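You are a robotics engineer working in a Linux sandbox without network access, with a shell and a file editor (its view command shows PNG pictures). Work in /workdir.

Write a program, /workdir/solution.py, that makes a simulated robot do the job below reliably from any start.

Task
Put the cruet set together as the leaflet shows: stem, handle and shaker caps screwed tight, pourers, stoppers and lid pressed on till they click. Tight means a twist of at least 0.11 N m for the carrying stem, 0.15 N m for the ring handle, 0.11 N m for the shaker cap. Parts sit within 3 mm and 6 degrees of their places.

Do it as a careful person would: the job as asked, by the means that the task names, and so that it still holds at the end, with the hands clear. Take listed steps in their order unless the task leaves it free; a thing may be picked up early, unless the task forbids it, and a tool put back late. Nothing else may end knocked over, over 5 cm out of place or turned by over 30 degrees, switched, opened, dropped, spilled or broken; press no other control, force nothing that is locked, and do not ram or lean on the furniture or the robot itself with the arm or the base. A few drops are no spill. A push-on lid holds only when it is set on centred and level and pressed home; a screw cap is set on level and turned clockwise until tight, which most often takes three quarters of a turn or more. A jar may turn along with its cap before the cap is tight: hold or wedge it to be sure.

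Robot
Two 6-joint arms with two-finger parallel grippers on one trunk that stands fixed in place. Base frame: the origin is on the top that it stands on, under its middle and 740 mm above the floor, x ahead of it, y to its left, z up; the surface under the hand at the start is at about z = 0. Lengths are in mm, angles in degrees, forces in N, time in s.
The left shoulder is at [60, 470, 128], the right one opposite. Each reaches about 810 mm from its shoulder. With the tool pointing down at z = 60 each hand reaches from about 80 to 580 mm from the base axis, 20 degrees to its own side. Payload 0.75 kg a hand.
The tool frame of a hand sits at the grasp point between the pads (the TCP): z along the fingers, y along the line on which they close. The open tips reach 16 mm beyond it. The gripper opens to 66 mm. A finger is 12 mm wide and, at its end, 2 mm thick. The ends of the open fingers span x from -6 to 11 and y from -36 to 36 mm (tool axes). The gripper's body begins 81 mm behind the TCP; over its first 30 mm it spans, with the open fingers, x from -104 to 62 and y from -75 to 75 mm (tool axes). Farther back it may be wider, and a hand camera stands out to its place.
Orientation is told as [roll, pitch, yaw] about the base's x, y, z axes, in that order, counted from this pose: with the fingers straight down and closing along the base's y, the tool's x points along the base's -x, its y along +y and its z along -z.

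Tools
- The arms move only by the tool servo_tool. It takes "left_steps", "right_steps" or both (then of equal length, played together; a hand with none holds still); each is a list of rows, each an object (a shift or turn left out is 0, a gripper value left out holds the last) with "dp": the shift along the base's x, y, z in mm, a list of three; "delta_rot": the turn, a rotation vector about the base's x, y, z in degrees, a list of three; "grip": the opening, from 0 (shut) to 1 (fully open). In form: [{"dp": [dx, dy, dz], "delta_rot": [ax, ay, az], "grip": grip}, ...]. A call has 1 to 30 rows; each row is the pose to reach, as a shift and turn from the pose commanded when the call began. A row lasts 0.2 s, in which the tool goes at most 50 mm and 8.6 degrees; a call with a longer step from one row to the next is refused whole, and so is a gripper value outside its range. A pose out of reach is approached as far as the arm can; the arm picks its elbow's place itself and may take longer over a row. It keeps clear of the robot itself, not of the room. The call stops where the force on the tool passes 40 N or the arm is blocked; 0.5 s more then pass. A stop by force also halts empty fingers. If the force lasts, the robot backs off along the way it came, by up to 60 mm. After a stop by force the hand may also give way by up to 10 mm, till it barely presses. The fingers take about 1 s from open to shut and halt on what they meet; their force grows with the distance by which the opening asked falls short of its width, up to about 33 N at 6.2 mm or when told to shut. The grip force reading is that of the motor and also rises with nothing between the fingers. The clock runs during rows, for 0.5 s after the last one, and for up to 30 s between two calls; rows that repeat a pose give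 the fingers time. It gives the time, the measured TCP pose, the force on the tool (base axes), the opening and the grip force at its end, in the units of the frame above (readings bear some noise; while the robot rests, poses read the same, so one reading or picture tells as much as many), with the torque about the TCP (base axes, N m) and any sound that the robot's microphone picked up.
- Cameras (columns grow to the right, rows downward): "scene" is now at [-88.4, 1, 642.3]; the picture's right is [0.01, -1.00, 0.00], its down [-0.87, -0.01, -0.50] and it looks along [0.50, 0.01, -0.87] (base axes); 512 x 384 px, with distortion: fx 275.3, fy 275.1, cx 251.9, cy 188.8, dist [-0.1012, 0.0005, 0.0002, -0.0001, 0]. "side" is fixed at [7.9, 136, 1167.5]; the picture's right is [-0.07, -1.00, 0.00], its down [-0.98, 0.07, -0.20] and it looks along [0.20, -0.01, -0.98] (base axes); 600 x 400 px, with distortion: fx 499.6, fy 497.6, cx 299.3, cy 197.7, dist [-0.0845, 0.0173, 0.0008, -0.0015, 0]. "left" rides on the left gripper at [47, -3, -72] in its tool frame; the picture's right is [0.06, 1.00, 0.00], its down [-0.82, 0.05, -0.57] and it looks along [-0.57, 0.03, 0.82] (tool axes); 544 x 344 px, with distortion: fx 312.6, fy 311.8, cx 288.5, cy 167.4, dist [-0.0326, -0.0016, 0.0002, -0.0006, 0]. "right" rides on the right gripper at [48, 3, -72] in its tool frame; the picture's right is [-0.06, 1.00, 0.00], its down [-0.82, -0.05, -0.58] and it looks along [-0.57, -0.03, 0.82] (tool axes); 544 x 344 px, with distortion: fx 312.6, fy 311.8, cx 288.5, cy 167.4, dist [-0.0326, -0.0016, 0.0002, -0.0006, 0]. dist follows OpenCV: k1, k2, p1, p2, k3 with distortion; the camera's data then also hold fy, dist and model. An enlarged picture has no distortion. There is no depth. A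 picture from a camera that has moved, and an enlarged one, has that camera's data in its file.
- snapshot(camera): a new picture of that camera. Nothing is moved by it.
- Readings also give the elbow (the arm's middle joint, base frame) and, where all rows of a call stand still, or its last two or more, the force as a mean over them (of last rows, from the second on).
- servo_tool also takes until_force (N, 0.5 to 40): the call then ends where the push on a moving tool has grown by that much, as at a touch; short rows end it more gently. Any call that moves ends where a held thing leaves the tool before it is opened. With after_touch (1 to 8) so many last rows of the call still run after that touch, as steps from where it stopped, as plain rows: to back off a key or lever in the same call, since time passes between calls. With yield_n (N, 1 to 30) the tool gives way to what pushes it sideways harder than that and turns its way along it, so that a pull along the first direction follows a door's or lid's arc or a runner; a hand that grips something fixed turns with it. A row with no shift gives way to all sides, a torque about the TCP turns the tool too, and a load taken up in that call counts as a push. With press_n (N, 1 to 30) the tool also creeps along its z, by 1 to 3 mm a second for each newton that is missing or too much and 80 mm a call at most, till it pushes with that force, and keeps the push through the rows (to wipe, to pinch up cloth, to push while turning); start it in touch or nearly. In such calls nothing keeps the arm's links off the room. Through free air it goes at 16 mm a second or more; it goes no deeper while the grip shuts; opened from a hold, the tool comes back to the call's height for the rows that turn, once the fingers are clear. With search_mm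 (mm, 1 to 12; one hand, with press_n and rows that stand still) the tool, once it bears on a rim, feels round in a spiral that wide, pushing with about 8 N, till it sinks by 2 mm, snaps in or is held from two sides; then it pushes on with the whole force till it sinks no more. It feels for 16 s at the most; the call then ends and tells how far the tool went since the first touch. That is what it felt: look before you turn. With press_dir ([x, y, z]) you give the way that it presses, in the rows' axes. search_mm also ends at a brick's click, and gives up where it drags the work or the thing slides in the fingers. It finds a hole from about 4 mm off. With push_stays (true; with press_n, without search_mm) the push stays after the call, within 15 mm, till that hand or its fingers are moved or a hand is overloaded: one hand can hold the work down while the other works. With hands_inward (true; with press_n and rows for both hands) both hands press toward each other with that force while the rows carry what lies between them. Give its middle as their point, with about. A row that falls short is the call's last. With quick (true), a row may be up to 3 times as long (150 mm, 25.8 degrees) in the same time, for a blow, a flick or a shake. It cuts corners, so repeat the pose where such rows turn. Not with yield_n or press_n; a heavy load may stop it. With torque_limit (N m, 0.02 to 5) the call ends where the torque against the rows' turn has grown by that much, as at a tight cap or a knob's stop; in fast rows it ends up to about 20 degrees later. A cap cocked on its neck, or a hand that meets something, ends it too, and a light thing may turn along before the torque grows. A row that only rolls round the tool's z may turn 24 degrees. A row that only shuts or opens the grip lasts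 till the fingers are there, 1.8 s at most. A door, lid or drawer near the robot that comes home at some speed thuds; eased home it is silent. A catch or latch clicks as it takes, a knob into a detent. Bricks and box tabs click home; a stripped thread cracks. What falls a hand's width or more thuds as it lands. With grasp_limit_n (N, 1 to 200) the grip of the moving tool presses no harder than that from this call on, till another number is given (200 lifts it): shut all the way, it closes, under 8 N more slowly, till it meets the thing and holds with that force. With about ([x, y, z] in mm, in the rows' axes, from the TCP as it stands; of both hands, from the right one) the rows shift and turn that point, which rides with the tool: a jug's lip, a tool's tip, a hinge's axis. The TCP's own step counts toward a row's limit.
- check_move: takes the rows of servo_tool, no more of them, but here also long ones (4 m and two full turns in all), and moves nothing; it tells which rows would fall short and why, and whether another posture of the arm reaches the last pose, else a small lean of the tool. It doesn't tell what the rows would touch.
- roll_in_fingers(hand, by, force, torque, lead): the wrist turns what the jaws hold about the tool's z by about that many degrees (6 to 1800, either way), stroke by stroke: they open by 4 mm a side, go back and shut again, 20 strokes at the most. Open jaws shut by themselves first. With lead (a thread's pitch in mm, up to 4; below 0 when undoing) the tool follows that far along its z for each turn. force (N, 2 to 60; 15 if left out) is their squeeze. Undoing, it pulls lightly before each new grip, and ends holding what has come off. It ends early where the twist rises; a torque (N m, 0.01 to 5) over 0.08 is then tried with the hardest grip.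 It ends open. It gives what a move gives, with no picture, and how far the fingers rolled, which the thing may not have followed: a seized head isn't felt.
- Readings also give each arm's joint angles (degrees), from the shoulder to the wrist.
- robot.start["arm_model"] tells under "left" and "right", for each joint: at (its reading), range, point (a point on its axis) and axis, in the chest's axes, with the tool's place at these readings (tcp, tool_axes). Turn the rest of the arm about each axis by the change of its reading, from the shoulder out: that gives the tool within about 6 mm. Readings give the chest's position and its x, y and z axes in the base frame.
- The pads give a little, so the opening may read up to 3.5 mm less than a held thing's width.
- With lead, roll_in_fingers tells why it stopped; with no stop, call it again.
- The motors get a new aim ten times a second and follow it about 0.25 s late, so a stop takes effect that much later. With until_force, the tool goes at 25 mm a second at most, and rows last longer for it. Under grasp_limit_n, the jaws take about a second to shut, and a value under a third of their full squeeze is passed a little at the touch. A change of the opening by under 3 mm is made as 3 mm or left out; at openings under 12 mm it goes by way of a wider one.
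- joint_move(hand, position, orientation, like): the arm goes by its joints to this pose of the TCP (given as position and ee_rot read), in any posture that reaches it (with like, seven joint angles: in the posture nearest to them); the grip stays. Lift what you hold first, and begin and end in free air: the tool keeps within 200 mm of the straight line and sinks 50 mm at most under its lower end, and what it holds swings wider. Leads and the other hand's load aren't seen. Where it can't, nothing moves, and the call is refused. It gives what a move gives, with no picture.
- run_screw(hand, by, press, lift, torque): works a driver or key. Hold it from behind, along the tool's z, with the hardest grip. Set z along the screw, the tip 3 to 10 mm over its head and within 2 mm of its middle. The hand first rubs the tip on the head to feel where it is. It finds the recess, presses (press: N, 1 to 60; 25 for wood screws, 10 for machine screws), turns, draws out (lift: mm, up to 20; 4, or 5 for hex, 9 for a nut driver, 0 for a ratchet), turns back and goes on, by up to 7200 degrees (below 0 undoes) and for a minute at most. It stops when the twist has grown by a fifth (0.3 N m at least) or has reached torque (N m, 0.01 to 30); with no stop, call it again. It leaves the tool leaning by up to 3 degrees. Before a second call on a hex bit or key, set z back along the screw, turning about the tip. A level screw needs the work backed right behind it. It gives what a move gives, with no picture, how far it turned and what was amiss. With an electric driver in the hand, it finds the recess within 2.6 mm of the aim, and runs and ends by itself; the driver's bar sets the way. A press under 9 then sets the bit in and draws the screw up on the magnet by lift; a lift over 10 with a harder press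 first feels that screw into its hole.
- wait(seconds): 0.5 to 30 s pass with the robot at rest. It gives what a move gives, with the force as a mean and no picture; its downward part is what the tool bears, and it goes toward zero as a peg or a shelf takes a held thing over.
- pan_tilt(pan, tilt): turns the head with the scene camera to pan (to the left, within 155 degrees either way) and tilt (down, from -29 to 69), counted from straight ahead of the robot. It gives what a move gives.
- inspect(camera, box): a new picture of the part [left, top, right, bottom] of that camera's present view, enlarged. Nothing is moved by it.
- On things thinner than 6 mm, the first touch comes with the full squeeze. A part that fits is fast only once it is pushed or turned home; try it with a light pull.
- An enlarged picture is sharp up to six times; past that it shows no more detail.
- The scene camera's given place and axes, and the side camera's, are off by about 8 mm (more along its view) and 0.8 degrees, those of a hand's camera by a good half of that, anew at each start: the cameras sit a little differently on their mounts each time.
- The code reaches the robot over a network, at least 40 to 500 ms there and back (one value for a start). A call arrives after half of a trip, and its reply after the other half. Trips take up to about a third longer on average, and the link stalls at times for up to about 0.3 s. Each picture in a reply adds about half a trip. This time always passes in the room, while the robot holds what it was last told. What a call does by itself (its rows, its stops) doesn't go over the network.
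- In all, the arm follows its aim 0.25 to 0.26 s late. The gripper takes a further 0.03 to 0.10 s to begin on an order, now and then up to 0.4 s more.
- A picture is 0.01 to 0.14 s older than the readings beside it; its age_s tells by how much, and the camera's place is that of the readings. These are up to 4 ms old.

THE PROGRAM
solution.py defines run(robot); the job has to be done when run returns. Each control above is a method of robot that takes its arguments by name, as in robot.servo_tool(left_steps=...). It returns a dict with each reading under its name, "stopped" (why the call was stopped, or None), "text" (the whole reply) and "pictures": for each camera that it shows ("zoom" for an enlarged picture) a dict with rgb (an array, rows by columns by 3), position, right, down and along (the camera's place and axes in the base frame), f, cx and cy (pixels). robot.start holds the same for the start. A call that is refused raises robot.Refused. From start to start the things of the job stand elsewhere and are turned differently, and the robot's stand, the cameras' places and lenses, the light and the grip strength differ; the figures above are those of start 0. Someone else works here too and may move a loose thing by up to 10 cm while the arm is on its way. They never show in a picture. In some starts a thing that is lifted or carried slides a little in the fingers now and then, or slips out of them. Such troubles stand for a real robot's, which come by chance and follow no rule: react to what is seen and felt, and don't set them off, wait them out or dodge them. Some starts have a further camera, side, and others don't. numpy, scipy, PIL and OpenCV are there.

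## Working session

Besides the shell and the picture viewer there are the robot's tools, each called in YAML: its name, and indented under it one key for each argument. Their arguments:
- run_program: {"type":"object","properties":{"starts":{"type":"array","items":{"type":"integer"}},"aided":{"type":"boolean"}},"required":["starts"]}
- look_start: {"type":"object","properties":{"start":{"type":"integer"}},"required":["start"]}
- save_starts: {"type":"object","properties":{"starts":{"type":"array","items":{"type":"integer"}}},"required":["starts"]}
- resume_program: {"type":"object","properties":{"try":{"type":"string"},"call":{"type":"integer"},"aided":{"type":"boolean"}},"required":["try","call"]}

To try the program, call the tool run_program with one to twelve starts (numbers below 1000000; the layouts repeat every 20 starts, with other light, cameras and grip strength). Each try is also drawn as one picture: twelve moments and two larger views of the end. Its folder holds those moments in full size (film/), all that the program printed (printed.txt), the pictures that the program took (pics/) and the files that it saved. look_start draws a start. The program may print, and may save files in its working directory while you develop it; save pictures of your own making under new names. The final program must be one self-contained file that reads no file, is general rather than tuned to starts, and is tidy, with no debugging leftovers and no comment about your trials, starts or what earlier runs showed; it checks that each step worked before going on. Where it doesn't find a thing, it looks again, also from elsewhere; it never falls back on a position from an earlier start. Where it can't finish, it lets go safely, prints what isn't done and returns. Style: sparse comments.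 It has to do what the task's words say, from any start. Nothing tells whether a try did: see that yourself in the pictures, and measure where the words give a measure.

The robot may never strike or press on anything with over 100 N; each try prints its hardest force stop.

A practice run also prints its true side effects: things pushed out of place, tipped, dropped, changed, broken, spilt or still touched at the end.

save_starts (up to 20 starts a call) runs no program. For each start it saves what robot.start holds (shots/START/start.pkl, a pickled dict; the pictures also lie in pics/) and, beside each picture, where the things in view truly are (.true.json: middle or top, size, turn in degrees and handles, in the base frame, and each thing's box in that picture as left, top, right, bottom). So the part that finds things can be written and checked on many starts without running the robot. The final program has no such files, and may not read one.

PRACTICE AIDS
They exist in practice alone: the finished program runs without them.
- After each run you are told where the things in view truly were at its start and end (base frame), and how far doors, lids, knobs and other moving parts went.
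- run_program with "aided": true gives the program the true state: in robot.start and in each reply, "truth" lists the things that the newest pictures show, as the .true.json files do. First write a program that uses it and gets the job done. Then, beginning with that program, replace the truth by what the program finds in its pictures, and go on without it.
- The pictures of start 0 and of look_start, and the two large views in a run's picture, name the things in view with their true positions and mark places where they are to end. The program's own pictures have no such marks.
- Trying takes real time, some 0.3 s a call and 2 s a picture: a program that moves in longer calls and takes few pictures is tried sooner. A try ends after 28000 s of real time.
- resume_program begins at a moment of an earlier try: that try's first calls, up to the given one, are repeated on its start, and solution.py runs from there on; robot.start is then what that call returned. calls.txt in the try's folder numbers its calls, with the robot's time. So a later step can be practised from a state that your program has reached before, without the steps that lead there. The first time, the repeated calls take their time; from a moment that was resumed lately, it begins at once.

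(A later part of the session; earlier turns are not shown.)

```bash
cd /workdir && cat src/see.py src/devhook.py
```

```text
# ---------------------------------------------------------------- finding things

GONE, SEEN, SURE = 0.2, 0.36, 0.62  # shares of a thing's outline that are found
TINTS = {  # hue and its tolerance, range of saturation, range of brightness; the most telling first
    'green': (102, 32, (0.42, 2), (0.1, 2)), 'red': (0, 17, (0.42, 2), (0.12, 2)),
    'blue': (222, 35, (0.13, 2), (0.1, 2)), 'black': (0, 360, (-1, 2), (-1, 0.4)),
    'wood': (33, 13, (0.33, 2), (0.15, 2)), 'steel': (0, 360, (-1, 0.3), (0.2, 0.88)),
    'grey': (0, 360, (-1, 0.2), (0.25, 0.8)), 'white': (0, 360, (-1, 0.17), (0.62, 9)),
    'pale': (0, 360, (-1, 0.3), (0.2, 9))}


def panorama(robot):
    """The work space as one picture, pieced together from enlargements of the head camera's view."""
    lens = robot.start['pictures']['scene']
    size = np.array(lens['rgb'].shape[1::-1])
    tiles = []
    for left, top in itertools.product((0.07, 0.333, 0.596), (0.17, 0.45)):
        box = np.r_[left, top, left + 1 / 3, top + 1 / 3] * np.r_[size, size]
        tiles.append(robot.inspect(camera='scene', box=[int(b) for b in box])['pictures']['zoom'])
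    return stitch(tiles)


def stitch(tiles, f=800.0):
    size = np.array(tiles[0]['rgb'].shape[1::-1])
    corners = np.array([(c - [t['cx'], t['cy']]) * f / t['f'] for t in tiles for c in (0 * size, size)])
    centre, whole = -corners.min(0), tuple(np.ptp(corners, axis=0).astype(int))
    ramps = [np.minimum(np.arange(n), np.arange(n)[::-1]).astype(np.float32) for n in size[::-1]]
    weight = np.minimum.outer(*ramps)[..., None] ** 2
    total = 0
    for t in tiles:
        k = f / t['f']
        M = np.column_stack([k * np.eye(2), centre - 0.5 - k * (np.array([t['cx'], t['cy']]) - 0.5)])
        total = total + cv2.warpAffine(np.dstack([t['rgb'] * weight, weight]), M, whole)
    rgb = (total[..., :3] / np.maximum(total[..., 3:], 1e-3)).astype(np.uint8)
    view = View({'rgb': rgb, 'f': f, 'cx': centre[0], 'cy': centre[1]}, camera_frame(tiles[0]))
    view.covered = cv2.dilate((total[..., 3] < 1).astype(np.uint8), np.ones((5, 5), np.uint8))
    return view


def stances(kind, toppled):
    """The ways a thing may rest on a level, as frames whose middle is over the origin."""
    out = [standing([0, 0, 0], yaw) for yaw in np.arange(0, kind.period or 1, np.clip(500 / kind.radius, 8, 20))]
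    for yaw in np.arange(0, 360, np.clip(1000 / kind.height, 8, 20)) if toppled else ():
        rest, slope = (6.5, 6) if kind is RING else (kind.radius, 0)
        R = turn(yaw * Z) @ turn((90 + slope) * Y) @ turn(90 * Z)
        out.append(frame(rest * Z - R[:, 2] * kind.height / 2, R))
    return out + [frame(kind.height * Z, DOWN)] * (toppled and kind in (CAP, LID))


def rested(kind, T):
    """A fitted pose without the tilt and roll that only stand for its errors."""
    if abs(T[2, 2]) > 0.97:
        R = turn(bearing(T[:, 0]) * Z) @ turn(90 * stance(T) * X)
        return frame(apply(T, kind.grip_height * Z) - kind.grip_height * R[:, 2], R)
    level = unit(np.cross(Z, T[:3, 2]))
    return frame(T[:3, 3], np.column_stack([level, np.cross(T[:3, 2], level), T[:3, 2]]))


def screens(thing, T, things):
    """The shapes that may hide parts of a thing at a pose."""
    return [(t.kind.shapes, t.pose) for t in things if t is not thing and t.kind is not TRAY
            and np.linalg.norm(t.middle[:2] - T[:2, 3]) < 110 + thing.kind.radius + 20 * (t.kind is BLOCK)]


def best_fit(view, kind, guesses, screen, search):
    """The best fit from several guesses, each a pose with its prior; a poor one is tried again from all around."""
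    tries = [(refine([view], kind.shapes, T, prior, screen, search), T, prior) for T, prior in guesses]
    if len(tries) > 1: log('   options', [(round(o[0].share, 2), round(bearing(o[1][:, 2])) if abs(o[1][2, 2]) < .9 else round(o[1][2, 2])) for o in sorted(tries, key=lambda o: -o[0].share)[:6]])  # dev
    fit, T, prior = max(tries, key=lambda t: t[0].share)
    around = np.r_[[0 * Z], view.camera[:3, :3].T, -view.camera[:3, :3].T]
    for k, step in enumerate((2.5, 2, 4, 1.5)):
        starts = [shifted(fit.pose if k else T, step * d) for d in around if fit.share < SURE]
        fit = max([fit] + [refine([view], kind.shapes, T, prior, screen, 1.0, U) for U in starts], key=lambda f: f.share)
    return refine([view], kind.shapes, T, prior, screen, start=fit.pose)


def ground(spots, things):
    """The height of the level under each spot."""
    z = np.zeros(len(spots))
    for t in things:
        if t.kind in (TRAY, BLOCK):
            half, level = (TRAY_HALF, TRAY_FLOOR) if t.kind is TRAY else (BLOCK_HALF, BLOCK_TOP)
            z[np.all(np.abs((spots[:, :2] - t.pose[:2, 3]) @ t.pose[:2, :2]) < half, axis=1)] = level
    return z


class Finder:
    """Searches a view for things by their colours and outlines, among the things known so far."""

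    def __init__(self, view):
        self.view, self.known = view, []
        self.tensors, self.masks = {}, {}
        self.open = 1 - view.covered.astype(np.float32)
        pixels = view.smooth[::4, ::4][view.covered[::4, ::4] == 0]
        order = np.argsort(pixels.sum(1))
        white = pixels[order[int(0.9 * len(order)):int(0.97 * len(order))]].mean(0)
        self.hsv = cv2.cvtColor(view.smooth / np.maximum(white, 0.8 * white.max()), cv2.COLOR_RGB2HSV)

    def accept(self, thing):
        """Takes a thing as known, so that its colour and its edges are not claimed again."""
        self.known.append(thing)
        view, kind = self.view, thing.kind
        width = view.f / np.linalg.norm(thing.middle - view.camera[:3, 3])
        for uv in view.edges(kind.shapes, thing.pose, spacing=2)[1]:
            cv2.circle(self.open, uv.astype(int).tolist(), int(3 * width + 0.5), 0, -1)
        for r, low, high in kind.bulk if kind not in (BLOCK, TRAY, RING) else ():
            uv = view.project(apply(thing.pose, np.r_[circle(r, low, 3)[0], circle(r, high, 3)[0]]))
            cv2.fillConvexPoly(self.open, cv2.convexHull(np.clip(uv, -9000, 9000).astype(np.int32)), 0)

    def mask(self, tint):
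        if tint not in self.masks:
            hue, tolerance, *ranges = TINTS[tint]
            inside = [(tolerance - np.abs(wrap(self.hsv[..., 0] - hue))) / 10]
            for k, (low, high) in enumerate(ranges, 1):
                inside += [(self.hsv[..., k] - low) / 0.1, (high - self.hsv[..., k]) / 0.1]
            self.masks[tint] = np.clip(np.min(inside, axis=0) + 0.5, 0, 1).astype(np.float32)
        return self.masks[tint]

    def tensor(self, blur):
        """How strongly each pixel lies on an edge, by direction."""
        blur = 1.5 ** round(np.log(max(blur, 1.0)) / np.log(1.5))
        if blur not in self.tensors:
            smooth = cv2.GaussianBlur(self.view.smooth, (0, 0), 0.5 * blur)
            gx, gy = (cv2.Sobel(smooth, cv2.CV_32F, *d) / 8 * blur ** 0.5 for d in ((1, 0), (0, 1)))
            tensor = np.dstack([(gx * gx).sum(2), 2 * (gx * gy).sum(2), (gy * gy).sum(2)])
            tensor = cv2.GaussianBlur(tensor * (self.view.covered == 0)[..., None], (0, 0), 0.7 * blur)
            self.tensors[blur] = tensor / (tensor[..., :1] + tensor[..., 2:] + 14)
        return self.tensors[blur] * self.open[..., None]

    def spots(self, thing, low, high, step):
        """The places between two corners where a thing could rest."""
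        spots = np.stack(np.meshgrid(*(np.arange(a, b, step) for a, b in zip(low, high))), -1).reshape(-1, 2)
        spots = np.column_stack([spots, ground(spots, self.known)])
        room = Room(FIXTURES + [p for t in self.known if t.kind is not CUP for p in t.prisms()[2 * (t.kind is TRAY):]
                                if t.kind is not BLOCK])
        gaps = np.concatenate([room.gaps(part) for part in np.array_split(spots, 1 + len(spots) // 2000)])
        keep = gaps > min(0.6 * thing.kind.radius, 9)
        for spot in thing.not_at:
            keep &= np.linalg.norm(spots[:, :2] - spot[:2], axis=1) > 15
        if thing.kind in (BLOCK, TRAY) or thing.tint == 'wood':
            keep &= spots[:, 2] < (1 if thing.kind in (BLOCK, TRAY) else BLOCK_TOP)
        return spots[keep]

    def candidates(self, thing, poses, low, high):
        """The poses, best first, at which a thing's outline and colour roughly suit the picture."""
        view, kind = self.view, thing.kind
        step = float(np.clip(kind.radius / 12, 2.5, 9))
        distance = np.linalg.norm(np.r_[(low + high) / 2, 0] - view.camera[:3, 3])
        size = step * view.f / distance
        tensor, mask = self.tensor(0.5 * size), self.mask(thing.tint) * self.open
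        spots = self.spots(thing, low, high, step)
        uv = view.project(spots + apply(poses[0], kind.core)[:, 2].mean() * Z).astype(int)
        spots, uv = spots[view.clear(uv)], uv[view.clear(uv)]
        spots = spots[cv2.blur(mask, (int(20 * size),) * 2)[uv[:, 1], uv[:, 0]] > 0.04]
        cells = np.floor((spots[:, :2] - low) / (0.2 * distance + 6 * step)) @ [1, 1000]
        found = []
        for cell, T in itertools.product(np.unique(cells), poses):
            places = spots[cells == cell]
            colour = view.sample(view.project(places[:, None] + apply(T, kind.core)), mask).mean(1)
            places, colour = places[colour > 0.3], colour[colour > 0.3]
            P = []
            if len(places):
                P, _, normal = view.edges(kind.shapes, shifted(T, places[np.argmax(colour)]), spacing=1.5 * size)
            if len(P) < 8:
                continue
            every = len(P) // 60 + 1
            P, (nx, ny) = P[::every], normal[::every].T
            t = view.sample(view.project(places[:, None] + apply(T, P)), tensor)
            across = np.maximum((t * np.column_stack([nx * nx, nx * ny, ny * ny])).sum(2), 0)
            score = (across ** 2 / (t[..., 0] + t[..., 2] + 1e-3)).mean(1) + 0.3 * colour
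            for _ in range(2):
                k = np.argmax(score)
                found.append((score[k], shifted(T, places[k])))
                score = np.where(np.linalg.norm(places - places[k], axis=1) < 3 * step, -1, score)
        return [T for score, T in sorted(found, key=lambda f: -f[0]) if score > 0]

    def judge(self, thing, T, search=0.0, among=None):
        """Fits a thing from a rough pose; the fit's share then counts the colour too."""
        view, kind, others = self.view, thing.kind, screens(thing, T, among or self.known)
        fallen = stance(T) > 0 and kind not in TIPPY
        if kind in (BLOCK, TRAY):
            prior = belief(12, [1, 1, 8])
            for _ in range(2):
                T = view.on_table(refine([view], kind.shapes, T, prior, others, 14).pose)
        else:
            leeway = 4 if fallen else 1
            prior = belief([4, 4, leeway], [0.4 * leeway, 0.4 * leeway, 8], pivot=T[:3, 2] * kind.height / 2)
        fit = refine([view], kind.shapes, T, prior, others, search)
        core = apply(fit.pose, kind.core)
        uv = view.project(core)
        seen = view.clear(uv)
        for shapes, U in others:
            seen &= ~hidden(shapes, apply(inv(U), core), apply(inv(U), view.camera[:3, 3]), 0)
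        colour = (view.sample(uv, self.mask(thing.tint)) * seen).sum() / max(seen.sum(), 0.5 * len(seen))
        uv = view.edges(kind.shapes, fit.pose, others)[1]
        unclaimed = view.sample(uv, self.open).mean() if len(uv) else 0.0
        fit.share *= min(1.0, colour + 0.35) * min(1.0, unclaimed + 0.35) * (0.75 if fallen else 1)
        return fit

    def locate(self, thing, poses, low, high, tries=8):
        """The best fit of a thing between two corners."""
        best, tried = Fit(None, 0.0, 0), []
        for T in self.candidates(thing, poses, np.array(low), np.array(high)):
            if len(tried) < tries and not any(np.abs(pose_gap(T, U) / [8, 8, 8, 25, 25, 25]).max() < 1 for U in tried):
                tried.append(T)
                best = max(best, self.judge(thing, T), key=lambda f: f.share)
        return best


# ---------------------------------------------------------------- development only
import pickle, os, time, sys, traceback
np.set_printoptions(precision=1, suppress=True, linewidth=250)
_trace = open('trace.txt', 'w')
def log(*a):
    print(*a, file=_trace, flush=True)
SHARES, PLAN, SPY = [], [], [None]
def _things(tr):
    tr = tr['things'] if isinstance(tr, dict) else tr
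    if tr and isinstance(tr[0], list): tr = tr[0]
    return [t for t in tr or [] if 'size' in t]
class Spy:
    def __init__(s, robot):
        s.r = robot; s.n = 0; s.start = robot.start; s.Refused = robot.Refused; s.truth = {}; s.t = 0
        s.learn(robot.start.get('truth'))
        if not s.start.get('pictures') or 'scene' not in s.start['pictures']:
            s.start = dict(s.start, pictures=pickle.load(open(RESUME[0] + '/lenses.pkl', 'rb')))
        pickle.dump({k: dict(v, rgb=np.zeros(v['rgb'].shape[:2] + (0,), np.uint8)) for k, v in s.start['pictures'].items()}, open('lenses.pkl', 'wb'))
    def learn(s, tr):
        new = {}
        for t in _things(tr): new.setdefault(t['name'], []).append(dict(t, n=s.n))
        for k, v in new.items():
            old = [t for t in s.truth.get(k, []) if k == 'shaker cap' and len(v) < 2 and t['n'] > s.n - 7 and t['centre'] != v[0]['centre']]
            s.truth[k] = v + old[:1]
    def __getattr__(s, name):
        f = getattr(s.r, name)
        def call(**kw):
            s.n += 1
            r = f(**kw)
            s.learn(r.get('truth')); s.t = r.get('t', s.t)
            if name not in ('inspect', 'snapshot'):
                h = kw.get('hand') or ('left' if 'left_steps' in kw else 'right')
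                rows = kw.get(h + '_steps', [{}])
                o = {k: v for k, v in kw.items() if 'steps' not in k and k not in ('like', 'position', 'orientation', 'hand', 'grasp_limit_n')}
                last = {k: np.round(v, 1).tolist() for k, v in rows[-1].items()}
                if h + '_position' in r:
                    log(f"#{s.n} t={r['t']} {name} {h} n={len(rows)} {list(last.values())} {o or ''} -> p={r[h+'_position']} r={r[h+'_ee_rot']} F={r[h+'_contact_force']} M={r[h+'_torque']} w={r[h+'_width']} g={r[h+'_grip_force']}", 'STOP' if r['stopped'] else '')
                extra = [l for l in r['text'].split('\n') if l and not l.startswith(('left_', 'right_', 't:', 'chest', 'head pan', 'truth')) and 'joints allow' not in l]
                if extra: log('     TEXT', ' | '.join(extra)[:400])
            return r
        return call
_refine = refine
_count = [0]
os.makedirs('fits', exist_ok=True)
def _kinds(shapes): return [k for k, g in globals().items() if isinstance(g, Kind) and g.shapes is shapes]
def _jpg(rgb, q=95): return cv2.imencode('.jpg', rgb, [cv2.IMWRITE_JPEG_QUALITY, q, cv2.IMWRITE_JPEG_SAMPLING_FACTOR, cv2.IMWRITE_JPEG_SAMPLING_FACTOR_444])[1]
def refine(views, shapes, guess, prior, others=(), search=0.0, start=None):
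    f = _refine(views, shapes, guess, prior, others, search, start)
    if not search and start is not None:
        _count[0] += 1
        v = views[0]
        pickle.dump(dict(jpg=_jpg(v.rgb), f=v.f, centre=v.centre, camera=v.camera, covered=cv2.imencode('.png', v.covered)[1], kind=_kinds(shapes), guess=guess, prior=prior, pose=f.pose, share=f.share,
                         others=[(_kinds(o)[0], T) for o, T in others]), open(f'fits/{_count[0]:03d}.pkl', 'wb'))
        log(f'   fit {_count[0]} {_kinds(shapes)[0]} call {SPY[0].n} share {f.share:.2f} n {f.count} moved', pose_gap(f.pose, guess), 'at', f.pose[:3, 3])
    return f
_survey = Bench.survey
def survey(self, view):
    t0 = time.process_time()
    try: _survey(self, view)
    finally:
        pickle.dump(dict(jpg=_jpg(view.rgb, 90), f=view.f, centre=view.centre, camera=view.camera, covered=cv2.imencode('.png', view.covered)[1], truth=SPY[0].truth,
                         things=[(t.name, _kinds(t.kind.shapes)[0], t.pose) for t in self.things()]), open(f'fits/s{SPY[0].n:04d}.pkl', 'wb'))
        bad = [(t.name, TRUE(t)) for t in self.things() if t.kind is not TRAY and ERROR(t) > 5]
        log('SURVEY call', SPY[0].n, 't', SPY[0].t, f'cpu {time.process_time() - t0:.1f}', 'unknown', [n for n, p in self.parts.items() if p.pose is None], 'off', bad)
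Bench.survey = survey
ALIAS = {'stem': 'carrying stem', 'pot': 'toothpick pot', 'lid': 'toothpick lid', 'ring': 'ring handle', 'block': 'cruet block', 'salt cap': 'shaker cap', 'pepper cap': 'shaker cap'}
def _true(thing, T):
    T = thing.pose if T is None else T
    c = SPY[0].truth.get(ALIAS.get(thing.name, thing.name))
    if not c or T is None: return None, None
    mid = apply(T, (23 if thing.kind is BLOCK else thing.kind.height / 2) * Z)
    t = min(c, key=lambda t: np.linalg.norm(mid - t['centre']))
    return t, mid - t['centre']
def ERROR(thing):
    t, e = _true(thing, None)
    return np.linalg.norm(e) if t else 0
def TRUE(thing, T=None):
    t, e = _true(thing, T)
    return f"<{thing.name} {t['centre'][0]:.0f},{t['centre'][1]:.0f} z{t['foot_top_z'][0]:.0f}-{t['foot_top_z'][1]:.0f} y{t['yaw']:.0f} t{t['tilt']} err {e}{' old' * (t['n'] < SPY[0].n - 7)}>" if t else ''
def checkpoint(job, tag):
    name = lambda t: t and t.name
    S = dict(arms=[(a.offsets, a.mount, a.nominal, a.in_hand, name(a.load), a.aim, a.trim, a.drive, a.adrift) for a in job.arms], flat=[t.pose for t in (job.block, *job.trays, *job.cups)], head=job.head_error,
             parts={n: (p.pose, name(p.base), p.place, p.turned, p.snapped, p.done) for n, p in job.parts.items()}, n=SPY[0].n)
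    pickle.dump(S, open(f'cp_{tag}.pkl', 'wb')); log('CHECKPOINT', tag, 'call', SPY[0].n, 't', SPY[0].t)
def restore(robot, path):
    job = Job(robot); S = pickle.load(open(path, 'rb')); get = lambda n: n and job.parts.get(n, job.block)
    robot.n = S['n']; job.head_error = S['head']
    for t, T in zip((job.block, *job.trays, *job.cups), S['flat']): t.pose = T
    for n, s in S['parts'].items(): p = job.parts[n]; p.pose, p.base, p.place, p.turned, p.snapped, p.done = s[0], get(s[1]), *s[2:]
    for a, s in zip(job.arms, S['arms']): a.offsets, a.mount, a.nominal, a.in_hand = s[:4]; a.load = get(s[4]); a.aim, a.trim, a.drive, a.adrift = s[5:]
    return job
RESUME = []
_run = run
def run(robot):
    robot = SPY[0] = Spy(robot)
    try:
        if RESUME:
            job = restore(robot, f'{RESUME[0]}/cp_{RESUME[1]}.pkl')
            for n in RESUME[2:]: job.persist(job.mount, job.parts[n])
            if not RESUME[2:]: job.assemble()
            job.persist(job.withdraw, False)
        else: _run(robot)
    except Exception:
        log(traceback.format_exc()); raise
    log('END t', robot.t, 'cpu', time.process_time())
```

```bash
cd /workdir && sed -n 1,360p src/job.py
```

```text
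# ---------------------------------------------------------------- keeping track of the table

STEPS = [  # part, kind, tint, base; its height on the base when home, and when it first meets the mouth
    ('stem', STEM, 'steel', 'block', BLOCK_TOP, 46.0),
    ('oil cruet', OIL, 'green', 'block', POCKET_FLOOR, BLOCK_TOP),
    ('vinegar cruet', VINEGAR, 'red', 'block', POCKET_FLOOR, BLOCK_TOP),
    ('oil pourer', OIL_POURER, 'green', 'oil cruet', 93.0, 105.0),
    ('vinegar pourer', VINEGAR_POURER, 'red', 'vinegar cruet', 80.0, 92.0),
    ('oil stopper', OIL_STOPPER, 'green', 'oil pourer', 23.1, 37.3),
    ('vinegar stopper', VINEGAR_STOPPER, 'red', 'vinegar pourer', 23.1, 37.3),
    ('salt shaker', SHAKER, 'white', 'block', POCKET_FLOOR, BLOCK_TOP),
    ('pepper shaker', SHAKER, 'black', 'block', POCKET_FLOOR, BLOCK_TOP),
    ('salt cap', CAP, 'grey', 'salt shaker', 52.5, 62.0),
    ('pepper cap', CAP, 'grey', 'pepper shaker', 52.5, 62.0),
    ('pot', POT, 'blue', 'block', POCKET_FLOOR, BLOCK_TOP),
    ('lid', LID, 'wood', 'pot', 62.0, 70.0),
    ('ring', RING, 'steel', 'stem', 120.0, 130.0)]
THREADS = {STEM: (1440, 0.11), CAP: (540, 0.11), RING: (1440, 0.15)}  # length in degrees, twist when tight
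PUSH_FITS = (*POURERS, *STOPPERS, LID)
HOVER = 24


class Seat:
    """Where a part belongs on its base, and how deep it goes in or on from the first touch."""

    def __init__(self, base, place, depth):
        self.base, self.place, self.depth = base, place, depth

    @property
    def pose(self):
        return self.base.pose @ self.place


class Bench:
    """The things on the table as last seen, and the cameras and arms that look at them."""

    def __init__(self, robot):
        self.robot = robot
        self.arms = [Arm(robot, hand) for hand in SIDE]
        self.head_error = np.eye(4)
        self.block = Thing('block', BLOCK, 'wood')
        self.trays = [Thing('tray', TRAY, 'white') for _ in SIDE]
        self.cups = [Thing('cup', CUP, 'pale') for _ in SIDE]
        self.parts = {}
        for name, kind, tint, base, height, mouth in STEPS:
            part = self.parts[name] = Thing(name, kind, tint)
            part.seat = Seat(self.parts.get(base, self.block), frame([*SEATS.get(name, (0, 0)), height]), mouth - height)

    def things(self):
        return [t for t in (self.block, *self.trays, *self.parts.values(), *self.cups) if t.pose is not None]

    def move_block(self, T):
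        self.block.pose = T
        for part in self.parts.values():
            if part.base:
                part.pose = part.base.pose @ part.place

    def far_edge(self):
        return max([apply(t.pose, sheet(*(BLOCK_HALF if t is self.block else TRAY_HALF), 0))[:, 0].max()
                    for t in self.things() if t.kind in (BLOCK, TRAY)], default=480.0)

    def room(self, *skip):
        """The table and what stands on it; a lost part may be anywhere, and the leaflet leans behind the trays."""
        skip, far = [*skip, *(arm.load for arm in self.arms)], self.far_edge()
        floor = max([part.kind.height + TRAY_FLOOR for part in self.parts.values() if part.pose is None], default=-3)
        behind = [(far + 500 + gap, 0, 0, 500, 2000, 0, top) for gap, top in ((15, 45), (40, 90), (65, 135), (90, 320))]
        prisms = [p for t in self.things() if t not in skip for p in t.prisms()]
        return Room(FIXTURES + prisms + behind + [(0, 0, 0, 2000, 2000, 0, floor)])

    def travel(self, arm, T):
        arm.anchor()
        arm.follow(route(self.room(), arm, T))

    def park(self, *arms):
        for arm in arms:
            state = state_of(arm.pose)
            lean = np.clip(state[5], -25, 25) if arm.load else 0
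            T = frame_of([250, 540 * SIDE[arm.hand], 240, 20 * SIDE[arm.hand], 0, lean])
            if np.linalg.norm(state[:3] - T[:3, 3]) > 35:
                self.travel(arm, T)

    def make_way(self, arm):
        self.park(*(other for other in self.arms if other is not arm))

    def overview(self):
        self.park(*self.arms)
        view = panorama(self.robot)
        view.camera = self.head_error @ view.camera
        return view

    def survey(self, view):
        """Checks in the head camera's view that everything is where it was, and seeks what is not."""
        finder = Finder(view)
        for thing in (self.block, *self.trays):
            fit, poses = Fit(None, 0.0, 0), stances(thing.kind, False)
            if thing.pose is not None:
                fit = finder.judge(thing, thing.pose, 8, self.things())
                poses = [T for T in poses if thing is not self.block or T[:3, 0] @ thing.pose[:3, 0] > 0]
            if fit.share < 0.7:
                fit = max(fit, finder.locate(thing, poses, (50, -480), (520, 480)), key=lambda f: f.share)
            log('   survey', thing.name, round(fit.share, 2))
            if fit.share > 0.3:
                thing.pose = view.on_table(fit.pose)
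                finder.accept(thing)
            elif thing is self.block:
                raise Setback('the block is not to be seen')
        self.move_block(self.block.pose)
        missing, held = [], [arm.load for arm in self.arms]
        for part in sorted(self.parts.values(), key=lambda p: (list(TINTS).index(p.tint), -p.kind.height)):
            if part not in held:
                fit = Fit(None, 0.0, 0) if part.pose is None else finder.judge(part, part.pose, 3, self.things())
                SHARES.append(f'{part.name[:3]}{part.name.split()[-1][:2]}={fit.share:.2f}')  # dev
                if fit.share < SEEN:
                    missing.append(part)
                    continue
                if not part.base:
                    part.pose = shifted(rested(part.kind, fit.pose), (part.pose - fit.pose)[2, 3] * Z)
                finder.accept(part)
        log('   survey', *SHARES); SHARES.clear()
        self.seek(finder, missing, (0, -560), (self.far_edge() + 30, 560))
        for cup, tray in zip(self.cups, self.trays):
            if tray.pose is not None:
                fit = finder.locate(cup, stances(CUP, False), tray.pose[:2, 3] - 90, tray.pose[:2, 3] + 90)
                cup.pose = rested(CUP, fit.pose) if fit.share > 0.55 else None
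                log('   survey cup', round(fit.share, 2), fit.pose is not None and apply(inv(tray.pose), fit.pose[:3, 3]))

    def seek(self, finder, missing, low, high):
        """Searches for parts between two corners: first for sure matches, then for doubtful and toppled ones."""
        for least in (SURE, SEEN + 0.05):
            for part in sorted(missing, key=lambda part: part.done):
                if part not in finder.known and (least == SURE or not part.done):
                    fits = [finder.locate(part, stances(part.kind, part.kind in TIPPY or least < SURE), low, high)]
                    fits += [finder.judge(part, shifted(part.seat.pose @ T, k * part.seat.depth * Z), 3)
                             for T in stances(part.kind, False) for k in (0, 0.4, 0.8) if part.held_before]
                    fit = max(fits, key=lambda f: f.share)
                    log('   seek', part.name, round(fit.share, 2), fit.pose is not None and (fit.pose[:3, 3], fit.pose[:3, 2]), TRUE(part, fit.pose))
                    if fit.share > least:
                        part.pose, part.base, part.done = rested(part.kind, fit.pose), None, False
                        finder.accept(part)

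    def look_around(self, part):
        """Searches the table with the hands' cameras for a part that the head does not see."""
        for x, y in itertools.product((280, 140, 400), (260, -260, 80, -80, 420, -420)):
            arm, target = self.arms[y < 0], np.array([x, y, 0.0])
            T = lookout(self.room(), arm, target, 0, 20, 300)
            if T is not None and arm.load is None:
                self.make_way(arm)
                self.travel(arm, T)
                arm.open_to(66)
                finder = Finder(arm.view(padded(target[None], 130)))
                for thing in self.things():
                    finder.accept(thing)
                self.seek(finder, [part], target[:2] - 130, target[:2] + 130)
                if part.pose is not None:
                    return
        part.not_at.clear()
        raise Setback(f'the {part.name} is not to be found')

    def calibrate(self):
        """Finds each arm's joint offsets, and the block's place, from views of the block in varied postures."""
        seen, guess, x = [], self.block.pose, np.zeros(15)

        def block_at(x):
            return step_pose(guess, np.r_[x[12:14], 0, 0, 0, x[14]])

        def misfit(x):
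            out = [x[:12] / np.tile([1, 0.7, 0.7, 2.5, 2, 3], 2), x[12:] / [8, 8, 1.5]]
            for k, q, camera, pose, weight in seen:
                truly = fk(self.arms[k].hand, q + x[6 * k:6 * k + 6]) @ self.arms[k].mount
                out.append(weight @ pose_gap(camera @ inv(truly) @ block_at(x), pose))
            return np.concatenate(out)

        for k, arm in enumerate(self.arms):
            arm.find_mount()
            arm.open_to(66)
            for posture in ((0, 0, 290), (-70, -20, 260), (-140, 15, 270), (0, -35, 240), (70, 10, 260), (140, 25, 290)):
                T = lookout(self.room(), arm, apply(self.block.pose, BLOCK_TOP * Z), *posture)
                if T is None:
                    continue
                self.travel(arm, T)
                view = arm.view(padded(apply(self.block.pose, BLOCK.points), 25))
                fit = refine([view], BLOCK.shapes, self.block.pose, belief(20, 3), search=35)
                fit = refine([view], BLOCK.shapes, self.block.pose, belief(20, 3), start=fit.pose)
                if fit.share > SURE and fit.count > 80:
                    spread = np.linalg.inv(fit.information + 1e-6 * np.eye(6)) + np.diag([0.25] * 3 + [0.02] * 3)
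                    seen.append((k, ik(arm.hand, arm.read), view.camera, fit.pose,
                                 np.linalg.inv(np.linalg.cholesky(spread))))
                    x = optimize.least_squares(misfit, x, loss='soft_l1', f_scale=1.5).x
                    self.arms[0].offsets, self.arms[1].offsets = x[:6], x[6:12]
                    self.block.pose = block_at(x)
            self.park(arm)
            if sum(entry[0] == k for entry in seen) < 3:
                raise Setback(f'the {arm.hand} camera has too few views of the block')
        log('CALIBRATED', len(seen), x, np.abs(misfit(x)).max(), TRUE(self.block))

    def prepare(self):
        """Finds the things, and brings the arms and the head camera into agreement about them."""
        self.robot.pan_tilt(pan=0, tilt=60)
        view = self.overview()
        self.survey(view)
        before = refine([view], BLOCK.shapes, self.block.pose, belief(12, [1, 1, 8])).pose
        self.calibrate()
        view = self.overview()
        after = refine([view], BLOCK.shapes, before, belief(12, [1, 1, 8]))
        if after.share < 0.5 or np.linalg.norm(view.project(after.pose[:3, 3]) - view.project(before[:3, 3])) > 2:
            raise Setback('the block was moved while the arms were being calibrated')
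        change = self.block.pose @ inv(after.pose)
        self.head_error, view.camera = change @ self.head_error, change @ view.camera
        for thing in (*self.trays, *self.parts.values()):
            thing.pose = None
        self.survey(view)
        first, second = self.parts['salt cap'], self.parts['pepper cap']
        if first.pose is not None and second.pose is not None:
            salt, pepper = (self.parts[name].pose for name in ('salt shaker', 'pepper shaker'))
            if salt is not None and pepper is not None and (first.pose - second.pose)[:3, 3] @ (salt - pepper)[:3, 3] < 0:
                first.pose, second.pose = second.pose, first.pose

    def examine(self, arm, thing, search=10.0, about=None, others=()):
        """Fits a thing that is not in the hand to a new picture, from its pose and from any others given."""
        kind, guesses = thing.kind, []
        if kind is RING and not stance(thing.pose):
            others = [thing.pose @ standing([0, 0, 0], yaw) for yaw in (-32, -16, 16, 32)]
        for T in (thing.pose, *others):
            pivot = (apply(T, kind.height / 2 * Z) if about is None else about) - T[:3, 3]
            tilt = 0.5 if abs(T[2, 2]) > 0.97 else 4
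            guesses.append((T, belief([6, 6, 1.5 if thing.base else 2.5], [tilt, tilt, 8 + 2 * tilt], pivot=pivot)))
        view = arm.view(padded(apply(thing.pose, kind.points), search + 3))
        return best_fit(view, kind, guesses, screens(thing, thing.pose, self.things()), search)

    def examine_load(self, arm):
        """Fits the held thing to a new picture; it may have slid or swung between the pads."""
        part = arm.load
        view = arm.view(padded(apply(part.pose, part.kind.points), 8))
        tool = arm.pose
        T = tool @ arm.in_hand
        prior = belief([3, 0.4, 3], [0.8, 4, 1.5], tool[:3, :3], apply(tool, PAD) - T[:3, 3])
        fit = best_fit(view, part.kind, [(T, prior)], (), 7)
        if fit.share > SEEN:
            arm.in_hand, part.pose = inv(tool) @ fit.pose, fit.pose

    def sight(self, arm, thing, point, search=7.0):
        """Where a point of the set truly is, as a frame; the whole set is then taken to be shifted alike."""
        fit = self.examine(arm, thing, search, about=apply(thing.pose, point))
        if fit.share < SEEN:
            raise Setback(f'the {thing.name} is not where it was seen')
        found = standing(apply(fit.pose, point), bearing(fit.pose[:, 0]))
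        T = shifted(self.block.pose, (found[:3, 3] - apply(thing.pose, point)) * [1, 1, 0])
        self.move_block(spun(T, bearing((inv(T) @ found)[:, 0]), found[:3, 3]) if thing is self.block else T)
        return found


# ---------------------------------------------------------------- the job

def is_tight(twists, idle, needed, stopped):
    """Whether the twist has risen well past what is needed; where the pads slip, a smaller margin has to do."""
    if len(twists) < 2:
        return False
    rise = np.array(twists) - np.median(idle + [0.13, 0.13])
    steady = (rise[1:] + rise[:-1]) / 2
    wanted = 0 if stopped else 0.26 - 0.008 * np.sum(steady > 0.06)
    return steady.max() > max(wanted, needed + 0.04) or rise[-1] > 0.35


class Job(Bench):

    def __init__(self, robot):
        super().__init__(robot)
        self.chance, self.setbacks = np.random.default_rng(1), 0
        self.origin = None

    def whim(self):
        """A cost at random, so that a step which has failed is tried another way."""
        return self.chance.uniform(0, 3 * self.setbacks)

    def best_take(self, room, arm, kind, pose, lean, roll):
        options = []
        for spin, cost in grip_spins(kind, pose):
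            grip = grasp(kind, spin, lean, roll)
            T, opening = pose @ grip, pinch(kind, inv(grip))[1] + 2 * PLAY
            options.append((cost + awkwardness(room, arm.hand, T, opening, way_out(kind, pose, T)) + self.whim(), T))
        return cheapest(options)

    def best_put(self, room, arm, part, in_hand, goal):
        """The best tool frame for bringing a held part to a goal; the ring is to lie along the block."""
        kind, options, opening = part.kind, [], pinch(part.kind, in_hand)[1] + 2 * PLAY
        seated = np.allclose(goal, part.seat.pose)
        for spin in [0] if stance(goal) else range(0, 360, 90 if kind is SHAKER and seated else 15):
            pose = goal @ standing([0, 0, 0], spin - 4 * (kind is RING and seated))
            T, rise = pose @ inv(in_hand), part.seat.depth + HOVER if seated else 30
            cost = awkwardness(room, arm.hand, T, opening, way_out(kind, pose, T), rise * Z)
            options.append((cost + self.whim() + 20 * (kind is RING and seated and spin % 180 > 0), T))
        return cheapest(options)

    def plan_carrying(self, room, part, start, goal, most=np.inf):
        """The cost, arm and tool frame of the best way to take a part from one pose to another."""
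        best = (most, None, None)
        for (cost, lean, roll), arm in itertools.product(grip_leans(part.kind, start, goal), self.arms):
            if cost < best[0] and max(np.linalg.norm(T[:3, 3] - shoulder(arm.hand)) for T in (start, goal)) < 780:
                first, take = self.best_take(room, arm, part.kind, start, lean, roll)
                if cost + first < best[0]:
                    second = self.best_put(room, arm, part, inv(take) @ start, goal)[0]
                    best = cheapest([best, (cost + first + second, arm, take)])
        return best

    def stopovers(self, room, part, start):
        """Poses in which a part could be set down in free space, as it is or more upright."""
        spots = np.array([(x, y, 0.0) for x in range(100, 480, 20) for y in range(-400, 401, 20)])
        spots[:, 2] = ground(spots, self.things())
        pegs = [(*apply(t.pose, peg)[:2], 0, 0, 0, 5, 20) for t in self.trays if t.pose is not None for peg in PEGS]
        around = Room([p for p in room.prisms if p[6] > TRAY_FLOOR] + pegs)
        spots = spots[around.gaps(spots * [1, 1, 0]) > 29]
        poses = [T for T in stances(part.kind, True) if stance(T) == 1 and stance(start)]
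        poses = poses[::1 + len(poses) // 10] + [np.eye(4)] * (stance(start) < 2)
        for target in ((60, 0, 0), start[:3, 3], (400, 0, 0), (200, 130, 0), (200, -130, 0), (200, 400, 0), (200, -400, 0)):
            for spot in sorted(spots, key=lambda spot: np.linalg.norm(spot - target))[:1]:
                yield from (shifted(T, spot) for T in poses if around.clearance(apply(T, part.kind.points) + spot) > 6)

    def choose(self, part):
        """The arm and tool frame that take a part, and where it is first set down if that is much easier."""
        room, seat = self.room(part), part.seat.pose
        best = (*self.plan_carrying(room, part, part.pose, seat), None)
        direct = best[0]  # dev
        for stop in self.stopovers(room, part, part.pose) if best[0] > 10 else ():
            second, arm, _ = self.plan_carrying(room, part, stop, seat, min(best[0], 40) - 6)
            if arm or stance(stop) < stance(part.pose):
                second = second if arm else 60
                first, arm, take = self.plan_carrying(room, part, part.pose, stop, best[0] - 6 - second)
                best = (first + second + 6, arm, take, stop) if arm else best
        if best[1] is None:
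            raise Setback(f'neither arm can bring the {part.name} to its place')
        log('CHOOSE', part.name, best[1].hand, round(best[0], 1), round(direct, 1), round(angle(-best[2][:3, 2], part.pose[:3, 2])), state_of(best[2]), 'ends' * int(abs(best[2][:3, 1] @ part.pose[:3, 2]) > .7), best[3] is not None and (best[3][:3, 3], best[3][:3, 2]))
        return best[1:]

    def descend(self, arm, part, take, opening):
        """Brings the open fingers from above a part to either side of it."""
        out = way_out(part.kind, part.pose, take)
        arm.open_to(opening)
        miss = arm.settle(take, PAD, (np.linalg.norm(out) - 12, 5), unit(out), within=1.3)
        if np.linalg.norm(miss) > 4:
            raise Setback(f'the fingers do not get down to the {part.name}')

    def grip(self, arm, part, width):
        arm.shut()
        if abs(arm.width - width + 1.5) > 3.5:
            raise Setback(f'the {part.name} is not between the fingers')

    def let_go(self, arm, part, opening):
        """Opens the fingers and draws them clear."""
        here, arm.load = arm.pose, None
        arm.open_to(opening)
        arm.glide(here, shifted(here, way_out(part.kind, part.pose, here)), stride=10)

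    def inspect(self, arm, part):
        """Finds a loose part anew from close by; tells whether it was about where it was taken to be."""
        kind, before = part.kind, part.pose
        arm.open_to(min(kind.width + 30, 66))
        spot = np.r_[part.middle[:2], ground(part.middle[None], self.things())]
        unsure = kind in TIPPY or stance(before) or part.held_before
```

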